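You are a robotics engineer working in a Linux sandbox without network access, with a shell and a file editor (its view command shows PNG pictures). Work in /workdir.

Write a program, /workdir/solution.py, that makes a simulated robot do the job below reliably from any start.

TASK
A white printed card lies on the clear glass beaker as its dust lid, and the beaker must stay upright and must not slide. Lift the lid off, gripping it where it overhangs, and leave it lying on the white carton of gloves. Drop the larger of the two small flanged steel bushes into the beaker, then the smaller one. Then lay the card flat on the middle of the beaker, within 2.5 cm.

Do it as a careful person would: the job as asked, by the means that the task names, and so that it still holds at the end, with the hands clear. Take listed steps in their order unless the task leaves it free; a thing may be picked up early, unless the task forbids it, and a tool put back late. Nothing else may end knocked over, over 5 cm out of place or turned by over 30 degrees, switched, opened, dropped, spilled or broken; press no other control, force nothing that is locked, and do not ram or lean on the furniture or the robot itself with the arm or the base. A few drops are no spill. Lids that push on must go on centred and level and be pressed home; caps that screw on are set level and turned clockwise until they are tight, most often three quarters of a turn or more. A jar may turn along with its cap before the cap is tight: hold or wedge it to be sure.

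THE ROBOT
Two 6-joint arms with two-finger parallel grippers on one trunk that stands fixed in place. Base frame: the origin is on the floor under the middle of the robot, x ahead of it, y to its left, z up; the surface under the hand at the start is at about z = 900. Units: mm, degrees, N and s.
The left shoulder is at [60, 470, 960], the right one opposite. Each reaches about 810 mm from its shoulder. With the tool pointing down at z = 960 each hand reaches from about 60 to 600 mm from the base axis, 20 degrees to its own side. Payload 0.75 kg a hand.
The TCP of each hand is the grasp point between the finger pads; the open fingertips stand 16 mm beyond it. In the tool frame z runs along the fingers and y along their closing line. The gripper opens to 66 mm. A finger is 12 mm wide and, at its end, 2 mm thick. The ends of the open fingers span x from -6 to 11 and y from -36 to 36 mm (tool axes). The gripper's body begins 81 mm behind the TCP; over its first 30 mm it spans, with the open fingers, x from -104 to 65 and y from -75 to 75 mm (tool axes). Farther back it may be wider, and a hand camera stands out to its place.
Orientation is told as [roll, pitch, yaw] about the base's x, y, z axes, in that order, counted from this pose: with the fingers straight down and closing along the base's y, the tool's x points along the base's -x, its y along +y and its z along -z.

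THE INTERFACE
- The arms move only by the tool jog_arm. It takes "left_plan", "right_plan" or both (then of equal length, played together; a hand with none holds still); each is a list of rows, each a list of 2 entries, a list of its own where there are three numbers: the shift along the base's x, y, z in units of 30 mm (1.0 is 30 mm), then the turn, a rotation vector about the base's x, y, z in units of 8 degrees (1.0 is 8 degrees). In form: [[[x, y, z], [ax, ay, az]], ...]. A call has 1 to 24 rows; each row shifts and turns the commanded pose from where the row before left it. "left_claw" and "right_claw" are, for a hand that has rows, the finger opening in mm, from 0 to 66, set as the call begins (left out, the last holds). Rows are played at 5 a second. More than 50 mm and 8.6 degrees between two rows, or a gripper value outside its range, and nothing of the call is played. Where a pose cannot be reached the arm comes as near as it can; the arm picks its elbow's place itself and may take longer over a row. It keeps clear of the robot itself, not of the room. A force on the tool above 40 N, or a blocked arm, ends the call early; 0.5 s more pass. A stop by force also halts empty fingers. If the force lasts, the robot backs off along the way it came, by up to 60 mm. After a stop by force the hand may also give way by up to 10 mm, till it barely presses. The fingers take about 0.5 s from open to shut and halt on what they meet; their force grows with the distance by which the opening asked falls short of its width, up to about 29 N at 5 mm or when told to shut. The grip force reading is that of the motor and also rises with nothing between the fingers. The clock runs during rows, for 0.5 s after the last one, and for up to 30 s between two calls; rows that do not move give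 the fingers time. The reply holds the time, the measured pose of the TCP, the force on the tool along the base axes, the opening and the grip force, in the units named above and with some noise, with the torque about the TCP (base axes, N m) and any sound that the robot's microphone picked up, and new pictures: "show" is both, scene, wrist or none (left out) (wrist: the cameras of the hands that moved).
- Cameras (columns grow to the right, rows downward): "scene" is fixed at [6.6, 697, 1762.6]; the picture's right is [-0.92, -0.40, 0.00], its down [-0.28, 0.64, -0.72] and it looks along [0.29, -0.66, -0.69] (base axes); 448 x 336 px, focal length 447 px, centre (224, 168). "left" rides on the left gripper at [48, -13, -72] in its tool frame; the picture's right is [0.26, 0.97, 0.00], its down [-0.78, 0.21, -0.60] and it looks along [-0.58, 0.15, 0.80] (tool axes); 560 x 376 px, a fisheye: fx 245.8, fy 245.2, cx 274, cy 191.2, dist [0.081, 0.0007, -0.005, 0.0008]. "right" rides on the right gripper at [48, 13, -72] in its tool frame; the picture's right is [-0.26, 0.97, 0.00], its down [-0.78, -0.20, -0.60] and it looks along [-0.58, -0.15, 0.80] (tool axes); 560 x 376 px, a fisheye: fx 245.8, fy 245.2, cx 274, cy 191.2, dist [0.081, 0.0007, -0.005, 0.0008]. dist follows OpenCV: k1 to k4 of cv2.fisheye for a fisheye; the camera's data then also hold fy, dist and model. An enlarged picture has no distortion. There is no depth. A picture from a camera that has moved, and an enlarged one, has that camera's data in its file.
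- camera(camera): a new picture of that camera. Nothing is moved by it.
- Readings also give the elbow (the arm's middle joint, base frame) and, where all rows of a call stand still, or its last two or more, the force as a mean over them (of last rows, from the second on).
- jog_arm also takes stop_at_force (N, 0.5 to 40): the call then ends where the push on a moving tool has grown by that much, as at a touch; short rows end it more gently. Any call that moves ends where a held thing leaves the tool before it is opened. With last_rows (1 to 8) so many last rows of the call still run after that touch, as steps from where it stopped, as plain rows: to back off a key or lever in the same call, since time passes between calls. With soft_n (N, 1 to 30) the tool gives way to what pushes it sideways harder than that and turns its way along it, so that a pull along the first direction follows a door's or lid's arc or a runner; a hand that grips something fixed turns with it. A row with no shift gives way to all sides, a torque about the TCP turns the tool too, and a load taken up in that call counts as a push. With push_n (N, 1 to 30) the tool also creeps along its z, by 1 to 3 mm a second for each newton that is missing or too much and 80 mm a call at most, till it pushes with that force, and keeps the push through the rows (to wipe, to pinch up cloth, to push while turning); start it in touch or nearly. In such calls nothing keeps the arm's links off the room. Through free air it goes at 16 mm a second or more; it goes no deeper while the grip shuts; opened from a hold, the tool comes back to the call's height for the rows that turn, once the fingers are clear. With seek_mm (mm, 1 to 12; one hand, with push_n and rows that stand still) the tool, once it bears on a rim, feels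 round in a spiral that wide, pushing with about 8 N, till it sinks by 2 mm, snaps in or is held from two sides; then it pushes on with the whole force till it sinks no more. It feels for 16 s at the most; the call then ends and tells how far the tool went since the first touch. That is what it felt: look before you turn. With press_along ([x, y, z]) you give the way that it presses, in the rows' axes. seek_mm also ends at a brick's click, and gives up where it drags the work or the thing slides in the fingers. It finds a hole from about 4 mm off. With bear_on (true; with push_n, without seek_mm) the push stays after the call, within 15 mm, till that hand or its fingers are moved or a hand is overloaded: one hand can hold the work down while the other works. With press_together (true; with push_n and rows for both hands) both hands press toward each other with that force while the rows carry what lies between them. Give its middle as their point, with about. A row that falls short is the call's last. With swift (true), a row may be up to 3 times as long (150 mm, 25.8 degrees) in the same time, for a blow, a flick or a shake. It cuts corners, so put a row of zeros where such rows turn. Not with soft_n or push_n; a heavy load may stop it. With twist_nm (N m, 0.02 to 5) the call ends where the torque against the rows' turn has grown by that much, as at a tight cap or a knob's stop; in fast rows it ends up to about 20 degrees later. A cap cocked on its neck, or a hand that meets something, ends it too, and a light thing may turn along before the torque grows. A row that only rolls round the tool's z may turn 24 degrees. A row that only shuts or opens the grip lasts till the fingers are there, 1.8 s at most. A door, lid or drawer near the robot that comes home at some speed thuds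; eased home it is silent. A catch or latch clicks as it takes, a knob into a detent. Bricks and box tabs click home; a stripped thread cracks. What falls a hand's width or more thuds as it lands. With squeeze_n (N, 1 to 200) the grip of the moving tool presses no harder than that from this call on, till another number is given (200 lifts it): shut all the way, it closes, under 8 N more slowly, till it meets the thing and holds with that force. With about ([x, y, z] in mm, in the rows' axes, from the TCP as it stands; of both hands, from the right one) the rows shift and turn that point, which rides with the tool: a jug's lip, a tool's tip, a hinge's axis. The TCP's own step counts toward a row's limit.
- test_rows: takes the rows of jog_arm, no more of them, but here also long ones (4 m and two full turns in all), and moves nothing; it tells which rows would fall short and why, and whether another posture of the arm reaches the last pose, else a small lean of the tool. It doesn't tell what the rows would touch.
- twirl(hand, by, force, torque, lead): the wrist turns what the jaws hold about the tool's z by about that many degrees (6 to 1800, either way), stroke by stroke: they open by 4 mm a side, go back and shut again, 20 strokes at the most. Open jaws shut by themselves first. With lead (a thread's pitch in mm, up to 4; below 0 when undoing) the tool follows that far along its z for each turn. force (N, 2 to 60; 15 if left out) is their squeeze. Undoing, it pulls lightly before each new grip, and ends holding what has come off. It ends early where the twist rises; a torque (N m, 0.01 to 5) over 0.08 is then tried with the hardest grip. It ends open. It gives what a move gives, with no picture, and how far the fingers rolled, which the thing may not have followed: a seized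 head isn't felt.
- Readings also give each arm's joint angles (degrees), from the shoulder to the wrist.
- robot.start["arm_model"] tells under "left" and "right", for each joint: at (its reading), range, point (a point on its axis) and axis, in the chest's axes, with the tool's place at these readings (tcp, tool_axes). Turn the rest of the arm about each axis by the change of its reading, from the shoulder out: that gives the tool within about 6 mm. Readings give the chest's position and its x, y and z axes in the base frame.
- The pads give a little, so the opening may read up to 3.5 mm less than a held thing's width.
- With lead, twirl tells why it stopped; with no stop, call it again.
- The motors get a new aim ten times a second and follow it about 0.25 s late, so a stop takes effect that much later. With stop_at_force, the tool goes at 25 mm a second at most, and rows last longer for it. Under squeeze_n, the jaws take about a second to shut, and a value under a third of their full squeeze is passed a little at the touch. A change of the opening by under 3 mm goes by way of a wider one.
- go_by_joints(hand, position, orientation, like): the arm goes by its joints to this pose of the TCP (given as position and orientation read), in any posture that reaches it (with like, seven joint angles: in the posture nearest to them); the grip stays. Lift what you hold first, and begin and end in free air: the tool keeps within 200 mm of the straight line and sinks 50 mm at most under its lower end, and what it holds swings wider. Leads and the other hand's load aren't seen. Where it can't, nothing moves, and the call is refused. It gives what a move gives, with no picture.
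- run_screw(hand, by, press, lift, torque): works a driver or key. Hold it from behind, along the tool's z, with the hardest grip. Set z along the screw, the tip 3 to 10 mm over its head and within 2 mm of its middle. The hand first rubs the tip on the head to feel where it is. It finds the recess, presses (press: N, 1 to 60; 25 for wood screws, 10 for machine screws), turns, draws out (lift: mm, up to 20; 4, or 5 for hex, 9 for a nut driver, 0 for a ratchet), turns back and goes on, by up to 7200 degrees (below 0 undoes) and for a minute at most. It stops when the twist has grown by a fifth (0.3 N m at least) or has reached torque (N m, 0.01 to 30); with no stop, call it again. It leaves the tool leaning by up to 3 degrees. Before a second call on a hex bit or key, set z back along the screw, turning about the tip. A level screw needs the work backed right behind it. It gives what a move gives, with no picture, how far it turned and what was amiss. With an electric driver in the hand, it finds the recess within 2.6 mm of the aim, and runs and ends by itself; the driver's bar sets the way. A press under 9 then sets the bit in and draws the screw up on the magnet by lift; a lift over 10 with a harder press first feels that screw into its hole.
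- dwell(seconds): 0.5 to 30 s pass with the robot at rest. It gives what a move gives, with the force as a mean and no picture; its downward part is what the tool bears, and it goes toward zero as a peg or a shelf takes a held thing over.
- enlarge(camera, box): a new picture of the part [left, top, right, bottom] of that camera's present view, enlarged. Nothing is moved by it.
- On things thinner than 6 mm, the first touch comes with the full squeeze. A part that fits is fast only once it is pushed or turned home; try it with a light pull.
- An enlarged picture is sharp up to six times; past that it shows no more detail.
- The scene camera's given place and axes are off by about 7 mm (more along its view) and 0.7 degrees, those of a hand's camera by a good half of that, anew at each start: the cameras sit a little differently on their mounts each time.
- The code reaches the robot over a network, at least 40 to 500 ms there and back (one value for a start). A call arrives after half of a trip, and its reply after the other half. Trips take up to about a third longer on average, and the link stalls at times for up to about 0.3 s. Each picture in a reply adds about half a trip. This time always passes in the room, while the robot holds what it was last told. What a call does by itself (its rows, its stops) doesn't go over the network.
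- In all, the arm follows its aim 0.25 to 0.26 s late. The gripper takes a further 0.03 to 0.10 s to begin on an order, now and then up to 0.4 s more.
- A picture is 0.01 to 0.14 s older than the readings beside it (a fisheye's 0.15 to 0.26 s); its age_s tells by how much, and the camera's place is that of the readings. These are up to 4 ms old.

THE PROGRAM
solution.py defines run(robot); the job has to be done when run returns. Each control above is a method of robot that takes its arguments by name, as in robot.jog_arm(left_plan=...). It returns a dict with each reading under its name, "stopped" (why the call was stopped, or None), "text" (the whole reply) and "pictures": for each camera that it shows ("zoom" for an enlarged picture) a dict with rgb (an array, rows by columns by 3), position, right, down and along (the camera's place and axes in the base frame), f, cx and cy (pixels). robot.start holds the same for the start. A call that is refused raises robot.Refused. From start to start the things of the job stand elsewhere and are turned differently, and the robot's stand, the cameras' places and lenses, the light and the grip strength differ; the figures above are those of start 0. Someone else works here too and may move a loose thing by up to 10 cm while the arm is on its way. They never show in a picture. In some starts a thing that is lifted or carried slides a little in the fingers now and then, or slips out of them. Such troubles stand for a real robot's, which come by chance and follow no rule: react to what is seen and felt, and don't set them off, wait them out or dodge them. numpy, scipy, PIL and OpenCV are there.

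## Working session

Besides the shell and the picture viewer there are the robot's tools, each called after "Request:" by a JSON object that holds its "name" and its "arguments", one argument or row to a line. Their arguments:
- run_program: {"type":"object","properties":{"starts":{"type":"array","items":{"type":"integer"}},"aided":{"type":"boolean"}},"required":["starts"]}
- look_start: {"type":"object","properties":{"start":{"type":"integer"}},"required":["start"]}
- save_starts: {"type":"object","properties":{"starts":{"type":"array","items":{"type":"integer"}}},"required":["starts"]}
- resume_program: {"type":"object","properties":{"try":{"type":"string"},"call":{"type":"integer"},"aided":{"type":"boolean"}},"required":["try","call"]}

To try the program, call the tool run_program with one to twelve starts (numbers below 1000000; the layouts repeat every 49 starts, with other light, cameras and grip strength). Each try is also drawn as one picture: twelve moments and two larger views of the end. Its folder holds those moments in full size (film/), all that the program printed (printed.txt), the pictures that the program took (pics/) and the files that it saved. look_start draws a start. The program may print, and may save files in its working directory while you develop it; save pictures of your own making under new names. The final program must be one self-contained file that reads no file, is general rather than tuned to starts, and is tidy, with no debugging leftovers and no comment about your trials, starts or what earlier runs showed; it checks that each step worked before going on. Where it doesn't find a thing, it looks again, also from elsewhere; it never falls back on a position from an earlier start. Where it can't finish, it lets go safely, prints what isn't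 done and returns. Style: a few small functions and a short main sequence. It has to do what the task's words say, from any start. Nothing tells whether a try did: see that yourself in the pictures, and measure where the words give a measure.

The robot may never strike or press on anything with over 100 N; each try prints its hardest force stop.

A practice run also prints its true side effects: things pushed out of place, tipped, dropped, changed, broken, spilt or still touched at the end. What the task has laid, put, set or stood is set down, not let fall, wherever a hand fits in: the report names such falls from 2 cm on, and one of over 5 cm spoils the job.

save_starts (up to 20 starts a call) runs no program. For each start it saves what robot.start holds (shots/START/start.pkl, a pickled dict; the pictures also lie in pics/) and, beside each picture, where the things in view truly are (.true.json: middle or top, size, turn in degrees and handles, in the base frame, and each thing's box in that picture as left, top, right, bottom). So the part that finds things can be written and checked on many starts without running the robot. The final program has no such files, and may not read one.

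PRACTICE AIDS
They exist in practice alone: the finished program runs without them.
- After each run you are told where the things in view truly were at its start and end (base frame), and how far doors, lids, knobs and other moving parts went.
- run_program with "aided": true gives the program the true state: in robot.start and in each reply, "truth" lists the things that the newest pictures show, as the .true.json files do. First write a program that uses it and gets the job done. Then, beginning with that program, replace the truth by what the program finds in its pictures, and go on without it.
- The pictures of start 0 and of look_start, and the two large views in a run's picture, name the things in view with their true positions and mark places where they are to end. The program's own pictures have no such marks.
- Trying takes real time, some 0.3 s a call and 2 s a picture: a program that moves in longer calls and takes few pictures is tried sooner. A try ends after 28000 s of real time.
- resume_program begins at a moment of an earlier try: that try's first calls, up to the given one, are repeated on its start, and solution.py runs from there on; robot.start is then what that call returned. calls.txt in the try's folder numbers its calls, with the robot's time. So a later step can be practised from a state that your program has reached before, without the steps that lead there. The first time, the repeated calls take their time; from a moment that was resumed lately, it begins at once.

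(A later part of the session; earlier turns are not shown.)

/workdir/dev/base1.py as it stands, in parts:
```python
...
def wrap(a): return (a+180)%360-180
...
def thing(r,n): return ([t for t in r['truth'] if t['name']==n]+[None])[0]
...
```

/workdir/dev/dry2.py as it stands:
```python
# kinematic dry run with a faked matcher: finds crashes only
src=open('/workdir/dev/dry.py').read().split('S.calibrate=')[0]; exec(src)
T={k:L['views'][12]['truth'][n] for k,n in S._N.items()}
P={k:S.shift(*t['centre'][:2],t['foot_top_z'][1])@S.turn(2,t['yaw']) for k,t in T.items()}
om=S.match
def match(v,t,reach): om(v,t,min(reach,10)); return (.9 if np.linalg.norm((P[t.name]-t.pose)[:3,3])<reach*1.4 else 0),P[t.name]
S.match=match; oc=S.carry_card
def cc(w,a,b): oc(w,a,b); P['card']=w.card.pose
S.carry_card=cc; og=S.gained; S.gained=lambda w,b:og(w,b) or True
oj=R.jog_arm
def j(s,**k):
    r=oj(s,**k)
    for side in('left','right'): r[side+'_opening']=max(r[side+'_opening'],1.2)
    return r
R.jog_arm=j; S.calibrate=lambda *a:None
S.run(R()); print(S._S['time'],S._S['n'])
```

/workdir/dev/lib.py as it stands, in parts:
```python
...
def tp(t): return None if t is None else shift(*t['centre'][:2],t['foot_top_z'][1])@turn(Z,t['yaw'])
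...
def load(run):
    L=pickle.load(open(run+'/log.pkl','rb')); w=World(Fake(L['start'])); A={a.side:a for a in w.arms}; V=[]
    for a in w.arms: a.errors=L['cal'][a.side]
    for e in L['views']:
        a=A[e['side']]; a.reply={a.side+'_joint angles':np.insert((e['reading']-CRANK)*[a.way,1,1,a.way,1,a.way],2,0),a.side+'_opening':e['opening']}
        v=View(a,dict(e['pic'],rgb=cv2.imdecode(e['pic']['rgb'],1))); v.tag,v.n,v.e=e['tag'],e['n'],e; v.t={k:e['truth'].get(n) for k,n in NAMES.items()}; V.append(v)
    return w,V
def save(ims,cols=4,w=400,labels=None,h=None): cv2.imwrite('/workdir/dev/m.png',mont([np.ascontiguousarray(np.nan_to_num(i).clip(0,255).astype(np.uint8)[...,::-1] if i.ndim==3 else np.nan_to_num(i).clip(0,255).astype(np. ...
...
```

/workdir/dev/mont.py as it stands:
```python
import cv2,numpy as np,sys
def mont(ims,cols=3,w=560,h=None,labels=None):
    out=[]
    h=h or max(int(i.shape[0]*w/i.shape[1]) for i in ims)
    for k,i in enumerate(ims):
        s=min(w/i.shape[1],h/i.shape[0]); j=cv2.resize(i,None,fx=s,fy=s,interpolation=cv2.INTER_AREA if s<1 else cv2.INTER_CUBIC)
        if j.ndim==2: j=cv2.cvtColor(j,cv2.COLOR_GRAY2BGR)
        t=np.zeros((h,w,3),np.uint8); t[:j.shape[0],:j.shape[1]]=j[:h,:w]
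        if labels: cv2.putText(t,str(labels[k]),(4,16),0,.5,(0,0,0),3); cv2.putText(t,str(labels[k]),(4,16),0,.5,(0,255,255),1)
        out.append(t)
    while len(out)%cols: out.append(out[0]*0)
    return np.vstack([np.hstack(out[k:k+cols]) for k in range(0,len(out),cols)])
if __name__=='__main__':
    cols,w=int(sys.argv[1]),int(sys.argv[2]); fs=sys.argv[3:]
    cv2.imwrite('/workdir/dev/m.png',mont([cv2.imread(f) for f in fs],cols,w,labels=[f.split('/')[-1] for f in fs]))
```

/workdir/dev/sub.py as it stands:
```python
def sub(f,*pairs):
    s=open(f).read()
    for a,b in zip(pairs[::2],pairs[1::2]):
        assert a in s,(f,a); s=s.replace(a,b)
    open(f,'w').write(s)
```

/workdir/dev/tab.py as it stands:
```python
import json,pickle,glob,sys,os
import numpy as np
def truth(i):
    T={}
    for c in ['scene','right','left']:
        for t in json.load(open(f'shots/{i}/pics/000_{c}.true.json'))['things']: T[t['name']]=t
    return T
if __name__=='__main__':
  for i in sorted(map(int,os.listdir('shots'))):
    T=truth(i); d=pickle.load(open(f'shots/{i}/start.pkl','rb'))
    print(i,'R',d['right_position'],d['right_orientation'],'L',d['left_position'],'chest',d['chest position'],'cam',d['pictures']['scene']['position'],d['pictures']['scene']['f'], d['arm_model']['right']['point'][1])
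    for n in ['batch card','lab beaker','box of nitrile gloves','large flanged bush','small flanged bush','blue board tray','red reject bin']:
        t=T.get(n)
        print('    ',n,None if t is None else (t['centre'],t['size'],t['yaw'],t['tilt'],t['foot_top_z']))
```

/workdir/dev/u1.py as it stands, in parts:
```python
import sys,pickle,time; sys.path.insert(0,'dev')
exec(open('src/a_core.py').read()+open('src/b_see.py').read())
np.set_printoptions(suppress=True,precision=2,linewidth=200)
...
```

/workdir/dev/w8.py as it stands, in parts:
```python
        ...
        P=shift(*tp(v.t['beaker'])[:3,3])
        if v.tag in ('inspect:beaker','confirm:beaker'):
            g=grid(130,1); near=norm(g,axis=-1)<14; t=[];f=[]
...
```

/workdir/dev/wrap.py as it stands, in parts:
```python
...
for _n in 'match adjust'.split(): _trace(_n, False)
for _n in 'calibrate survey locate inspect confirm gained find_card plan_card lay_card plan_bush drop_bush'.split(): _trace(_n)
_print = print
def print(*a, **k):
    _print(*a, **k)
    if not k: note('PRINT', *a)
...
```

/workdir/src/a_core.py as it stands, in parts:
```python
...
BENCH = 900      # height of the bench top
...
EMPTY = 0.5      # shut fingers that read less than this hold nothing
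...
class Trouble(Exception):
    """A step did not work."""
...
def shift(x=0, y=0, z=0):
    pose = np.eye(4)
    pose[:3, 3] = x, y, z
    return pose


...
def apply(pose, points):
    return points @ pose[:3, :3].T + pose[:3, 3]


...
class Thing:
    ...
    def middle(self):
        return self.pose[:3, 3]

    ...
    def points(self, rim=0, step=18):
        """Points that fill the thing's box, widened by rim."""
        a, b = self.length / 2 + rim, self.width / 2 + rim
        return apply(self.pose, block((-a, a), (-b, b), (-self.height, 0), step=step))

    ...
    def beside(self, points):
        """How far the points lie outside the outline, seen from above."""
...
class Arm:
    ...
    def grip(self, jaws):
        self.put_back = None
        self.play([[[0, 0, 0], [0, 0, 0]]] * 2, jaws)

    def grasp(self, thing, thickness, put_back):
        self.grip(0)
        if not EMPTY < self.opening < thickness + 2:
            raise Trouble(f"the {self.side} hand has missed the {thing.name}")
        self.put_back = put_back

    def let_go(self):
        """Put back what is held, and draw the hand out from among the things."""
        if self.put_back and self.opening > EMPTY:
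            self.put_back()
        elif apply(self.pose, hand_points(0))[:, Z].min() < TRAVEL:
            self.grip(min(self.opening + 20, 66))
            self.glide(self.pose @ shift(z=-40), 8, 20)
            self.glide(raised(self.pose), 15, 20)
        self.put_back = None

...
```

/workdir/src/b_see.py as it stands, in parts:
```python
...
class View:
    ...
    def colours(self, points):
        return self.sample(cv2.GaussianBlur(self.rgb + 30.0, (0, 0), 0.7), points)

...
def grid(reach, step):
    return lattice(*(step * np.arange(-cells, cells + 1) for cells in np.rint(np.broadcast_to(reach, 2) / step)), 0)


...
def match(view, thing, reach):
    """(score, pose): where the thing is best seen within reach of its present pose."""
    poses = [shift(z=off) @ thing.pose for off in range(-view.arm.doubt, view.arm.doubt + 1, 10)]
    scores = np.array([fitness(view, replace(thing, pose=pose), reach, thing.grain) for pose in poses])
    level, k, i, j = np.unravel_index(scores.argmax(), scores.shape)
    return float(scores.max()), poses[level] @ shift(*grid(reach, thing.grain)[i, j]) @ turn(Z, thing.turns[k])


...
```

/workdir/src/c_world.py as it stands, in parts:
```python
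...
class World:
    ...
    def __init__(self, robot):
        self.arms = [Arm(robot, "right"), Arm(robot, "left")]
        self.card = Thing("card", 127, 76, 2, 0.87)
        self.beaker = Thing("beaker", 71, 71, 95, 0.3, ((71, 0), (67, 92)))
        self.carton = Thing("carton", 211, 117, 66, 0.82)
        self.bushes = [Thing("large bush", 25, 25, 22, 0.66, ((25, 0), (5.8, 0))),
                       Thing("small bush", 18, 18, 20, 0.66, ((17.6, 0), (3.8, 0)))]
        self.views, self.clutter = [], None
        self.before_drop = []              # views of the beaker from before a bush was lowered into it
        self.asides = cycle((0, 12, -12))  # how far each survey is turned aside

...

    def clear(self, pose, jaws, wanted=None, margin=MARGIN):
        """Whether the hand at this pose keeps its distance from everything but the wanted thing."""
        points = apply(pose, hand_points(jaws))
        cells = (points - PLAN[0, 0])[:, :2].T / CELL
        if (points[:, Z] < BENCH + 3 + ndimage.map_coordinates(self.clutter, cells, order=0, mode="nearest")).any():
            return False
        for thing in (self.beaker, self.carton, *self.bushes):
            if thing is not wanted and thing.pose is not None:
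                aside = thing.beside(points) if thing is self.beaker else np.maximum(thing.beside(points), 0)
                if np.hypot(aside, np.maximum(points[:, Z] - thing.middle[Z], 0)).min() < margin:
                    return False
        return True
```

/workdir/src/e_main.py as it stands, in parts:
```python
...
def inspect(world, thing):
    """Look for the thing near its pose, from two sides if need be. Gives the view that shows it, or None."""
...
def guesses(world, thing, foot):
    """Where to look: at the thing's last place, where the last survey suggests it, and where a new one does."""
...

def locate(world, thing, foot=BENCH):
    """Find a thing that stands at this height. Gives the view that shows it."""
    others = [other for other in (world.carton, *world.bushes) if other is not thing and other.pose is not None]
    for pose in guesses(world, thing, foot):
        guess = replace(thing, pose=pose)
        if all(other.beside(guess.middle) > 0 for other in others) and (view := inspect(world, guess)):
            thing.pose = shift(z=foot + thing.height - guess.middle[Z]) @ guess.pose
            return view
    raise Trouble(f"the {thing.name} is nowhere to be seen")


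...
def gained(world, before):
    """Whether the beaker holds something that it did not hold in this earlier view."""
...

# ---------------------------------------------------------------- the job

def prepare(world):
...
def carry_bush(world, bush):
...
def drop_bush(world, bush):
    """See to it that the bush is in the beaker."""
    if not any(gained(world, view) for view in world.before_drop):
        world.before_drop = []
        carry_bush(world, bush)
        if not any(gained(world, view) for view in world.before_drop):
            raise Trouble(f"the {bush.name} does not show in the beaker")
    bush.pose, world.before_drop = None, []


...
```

```bash
cd /workdir/dev && cat > w9.py <<'E'
from lib import *
R=[]
for run in sorted(glob.glob('../runs/01[456]_*')):
    w,V=load(run); r=[]
    for v in V:
        if v.t['beaker'] is None or v.n<100 or v.t['beaker']['centre'][2]>950 or (run.endswith('t50') and v.n>250): continue
        P=shift(*tp(v.t['beaker'])[:3,3])
        if v.tag in ('inspect:beaker',):
            v.arm.doubt=0; b=replace(w.beaker,pose=P,rings=((70,0),)); s,p=match(v,b,14)
            alt=[round(match(v,replace(b,rings=((d,0),)),14)[0],2) for d in (66,68,69,70,71,72,74)]
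            r.append((s,run[8:]+' %d'%v.n,v.colours(apply(p,grid(55,.4)))-30,alt))
    if r: R.append(min(r,key=lambda x:x[0]))
R.sort(key=lambda x:x[0]); R=R[:10]+R[-2:]
for r in R: print(r[1],r[3])
save([r[2] for r in R],6,230,['%.2f '%r[0]+r[1][4:] for r in R],230)
E
python w9.py
```

```text
014_start26 161 [0.47, 0.55, 0.57, 0.52, 0.55, 0.5, 0.38]
014_start24 237 [0.68, 0.64, 0.63, 0.58, 0.54, 0.44, 0.4]
014_start21 198 [0.64, 0.61, 0.6, 0.59, 0.62, 0.56, 0.55]
016_start54 173 [0.65, 0.62, 0.63, 0.64, 0.65, 0.56, 0.47]
016_start52 175 [0.68, 0.71, 0.68, 0.7, 0.69, 0.61, 0.42]
015_start29 166 [0.71, 0.69, 0.69, 0.7, 0.7, 0.71, 0.59]
015_start6 359 [0.69, 0.71, 0.71, 0.71, 0.64, 0.59, 0.48]
015_start20 207 [0.77, 0.74, 0.71, 0.71, 0.66, 0.66, 0.48]
016_start60 205 [0.7, 0.74, 0.7, 0.71, 0.71, 0.7, 0.54]
014_start29 299 [0.71, 0.72, 0.69, 0.72, 0.71, 0.68, 0.56]
016_start58 154 [0.9, 0.91, 0.93, 0.91, 0.96, 0.96, 0.86]
016_start59 127 [0.88, 0.89, 0.89, 0.92, 0.95, 0.93, 0.77]
```

View /workdir/dev/m.png

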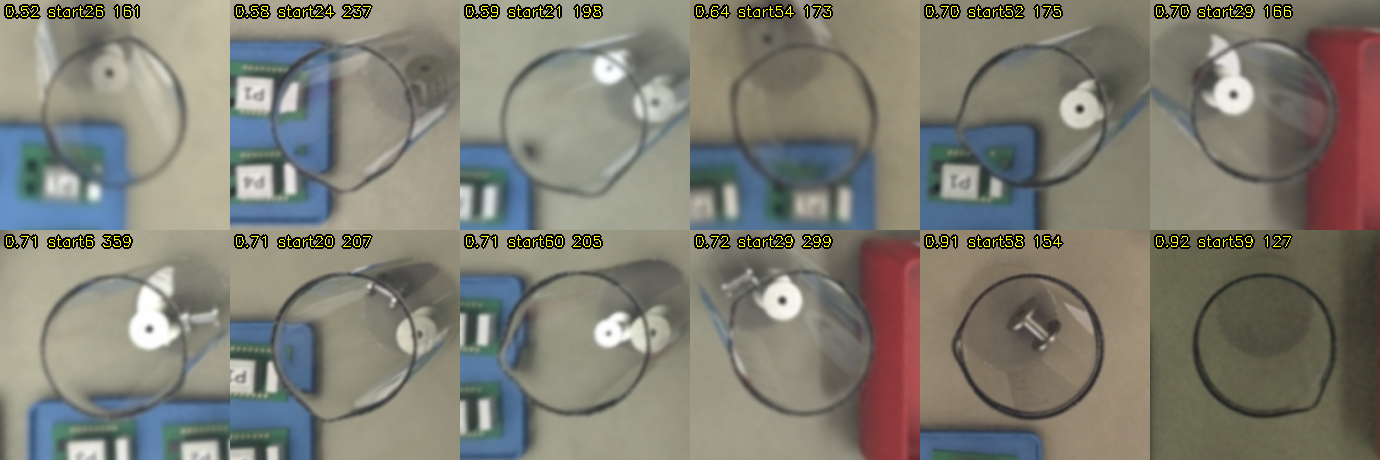

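```bash
cd /workdir && cat > /tmp/e.py <<'E'
import sys; sys.path.insert(0,'/workdir/dev')
from sub import sub
sub('src/c_world.py','95, 0.3, (','95, 0.38, (')
sub('src/a_core.py','''        self.grip(0)
        if not EMPTY < self.opening < thickness + 2:
''','''        jaws = self.opening
        self.grip(0)
        if not EMPTY < self.opening < thickness + 2:
            self.grip(jaws)
''','''            self.grip(min(self.opening + 20, 66))
''','',
'''"""Put back what is held, and draw the hand out from among the things."""''','''"""Put back what is held, or draw the empty hand out from among the things."""''')
sub('src/e_main.py','''def locate(world, thing, foot=BENCH):
    """Find a thing that stands at this height. Gives the view that shows it."""
    others = [other for other in (world.carton, *world.bushes) if other is not thing and other.pose is not None]
    for pose in guesses(world, thing, foot):
        guess = replace(thing, pose=pose)
        if all(other.beside(guess.middle) > 0 for other in others) and (view := inspect(world, guess)):
            thing.pose = shift(z=foot + thing.height - guess.middle[Z]) @ guess.pose
            return view
    raise Trouble(f"the {thing.name} is nowhere to be seen")
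''','''def seek(world, thing, foot=BENCH):
    """Search for a thing that stands by itself at this height. Gives the view that shows it, or None."""
    for pose in guesses(world, thing, foot):
        guess = replace(thing, pose=pose)
        if world.vacant(guess.middle, thing) and (view := inspect(world, guess)) and world.vacant(guess.middle, thing):
            thing.pose = shift(z=foot + thing.height - guess.middle[Z]) @ guess.pose
            return view


def locate(world, thing, foot=BENCH):
    if view := seek(world, thing, foot):
        return view
    raise Trouble(f"the {thing.name} is nowhere to be seen")
''','''# ---------------------------------------------------------------- the job
''','''def arrived(world, bush):
    """Whether the bush was lowered into the beaker and now shows there or, hidden by the other one, nowhere else."""
    return world.before_drop and (any(gained(world, view) for view in world.before_drop) or not seek(world, bush))


# ---------------------------------------------------------------- the job
''','''    if not any(gained(world, view) for view in world.before_drop):
        world.before_drop = []
        carry_bush(world, bush)
        if not any(gained(world, view) for view in world.before_drop):
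            raise Trouble(f"the {bush.name} does not show in the beaker")
''','''    if not arrived(world, bush):
        world.before_drop = []
        carry_bush(world, bush)
        if not arrived(world, bush):
            raise Trouble(f"the {bush.name} has missed the beaker")
''')
sub('src/c_world.py','''    def clear(self, pose''','''    def standing(self, but):
        return [thing for thing in (self.beaker, self.carton, *self.bushes) if thing is not but and thing.pose is not None]

    def vacant(self, point, wanted):
        return all(thing.beside(point) > 0 for thing in self.standing(but=wanted))

    def clear(self, pose''','''        for thing in (self.beaker, self.carton, *self.bushes):
            if thing is not wanted and thing.pose is not None:
                aside = thing.beside(points) if thing is self.beaker else np.maximum(thing.beside(points), 0)
                if np.hypot(aside, np.maximum(points[:, Z] - thing.middle[Z], 0)).min() < margin:
                    return False
''','''        for thing in self.standing(but=wanted):
            aside = thing.beside(points) if thing is self.beaker else np.maximum(thing.beside(points), 0)
            if np.hypot(aside, np.maximum(points[:, Z] - thing.middle[Z], 0)).min() < margin:
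                return False
''')
sub('dev/wrap.py','calibrate survey locate','calibrate survey seek locate')
E
python /tmp/e.py && cat src/?_*.py dev/wrap.py > solution.py && cd dev && timeout 500 python dry2.py runs/012_start9 2>&1 | tail -3; cd ..; for d in runs/01[456]_*; do python - $d <<'E'
import sys,re
txt=open(sys.argv[1]+'/notes.txt').read()
o=re.findall(r'claw 0 .*open ([0-9.]+) ([0-9.]+)',txt)
print(sys.argv[1][5:],' '.join(a for a,b in o),'|',o[0][1] if o else '',end=';  ')
E
done; grep -ho "{'[a-z_]*': [^}]*}" runs/01[1-6]_*/notes.txt | grep -v array | sed -E 's/[0-9.]+/N/g' | sort | uniq -c
```

```text
Done.
418.19999999999897 168
014_start19 1.1 20.2 13.0 1.1 | 32.9;  014_start20 1.2 20.5 20.7 20.9 20.7 | 33.1;  014_start21 1.4 20.3 14.0 1.3 | 24.1;  014_start22 1.4 20.4 13.6 1.4 | 32.9;  014_start23 1.3 20.8 14.4 1.3 | 20.0;  014_start24 1.3 20.3 | 24.4;  014_start25 1.3 20.0 13.5 1.3 | 27.9;  014_start26 1.3 20.3 14.2 1.3 | 24.6;  014_start27  | ;  014_start28 1.3 19.8 14.0 1.3 | 32.5;  014_start29 1.1 19.7 13.7 1.3 | 33.1;  014_start30 1.2 19.6 13.6 1.2 | 31.9;  015_start14 1.2 20.4 13.4 1.2 | 33.2;  015_start20 1.2 20.9 13.8 1.2 | 32.8;  015_start24 1.3 20.0 13.8 1.3 | 25.3;  015_start27 1.4 20.7 14.1 1.4 | 30.0;  015_start29 1.1 19.9 13.9 1.3 | 32.5;  015_start31 1.1 20.7 13.4 1.1 | 33.0;  015_start32 1.2 20.4 13.2 1.2 | 24.4;  015_start33 1.4 19.6 13.6 1.4 | 25.8;  015_start34 1.4 20.7 13.9 1.0 | 32.5;  015_start35 1.2 19.4 13.4 1.3 | 26.9;  015_start36 1.4 20.5 13.8 1.1 | 25.4;  015_start6 1.2 20.8 12.9 1.2 | 32.8;  016_start49 1.4 20.6 13.2 1.4 | 21.2;  016_start50 1.4 20.8 15.2 | 22.0;  016_start51 1.3 20.2 13.3 1.3 | 27.6;  016_start52 1.2 20.0 20.5 14.0 1.2 | 28.3;  016_start53 1.3 20.0 13.0 1.3 | 32.5;  016_start54 1.3 20.2 14.1 1.3 | 27.2;  016_start56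 1.3 20.6 13.3 1.1 | 33.2;  016_start57 1.2 19.8 13.8 1.2 | 24.8;  016_start58 1.2 19.9 12.7 1.2 1.2 | 26.7;  016_start59 1.1 20.7 13.3 1.1 | 32.4;  016_start60 1.3 20.1 13.9 1.0 | 21.4;  016_start61 1.3 20.5 13.1 1.3 | 22.5;       15 {'heard': 'thud'}
      2 {'stopped': 'stopped in row N (left hand): the arm was blocked; the commanded pose is now the measured one', 'stops so far': N, 'stopped in row N (left hand)': 'the arm was blocked; the commanded pose is now the measured one'}
      8 {'stopped': 'stopped in row N (right hand): the force on the tool passed its limit at N N (the readings are from after the stop); the commanded pose is now the measured one', 'stops so far': 'N, the hardest at N N', 'stopped in row N (right hand)': 'the force on the tool passed its limit at N N (the readings are from after the stop); the commanded pose is now the measured one'}
```

```bash
cd /workdir && grep -l "arm was blocked" runs/*/notes.txt; df -h . | tail -1; du -sh runs
```

```text
runs/013_start26/notes.txt
/dev/vda        252G  5.1G   77G   7% /
3.6G	runs
```

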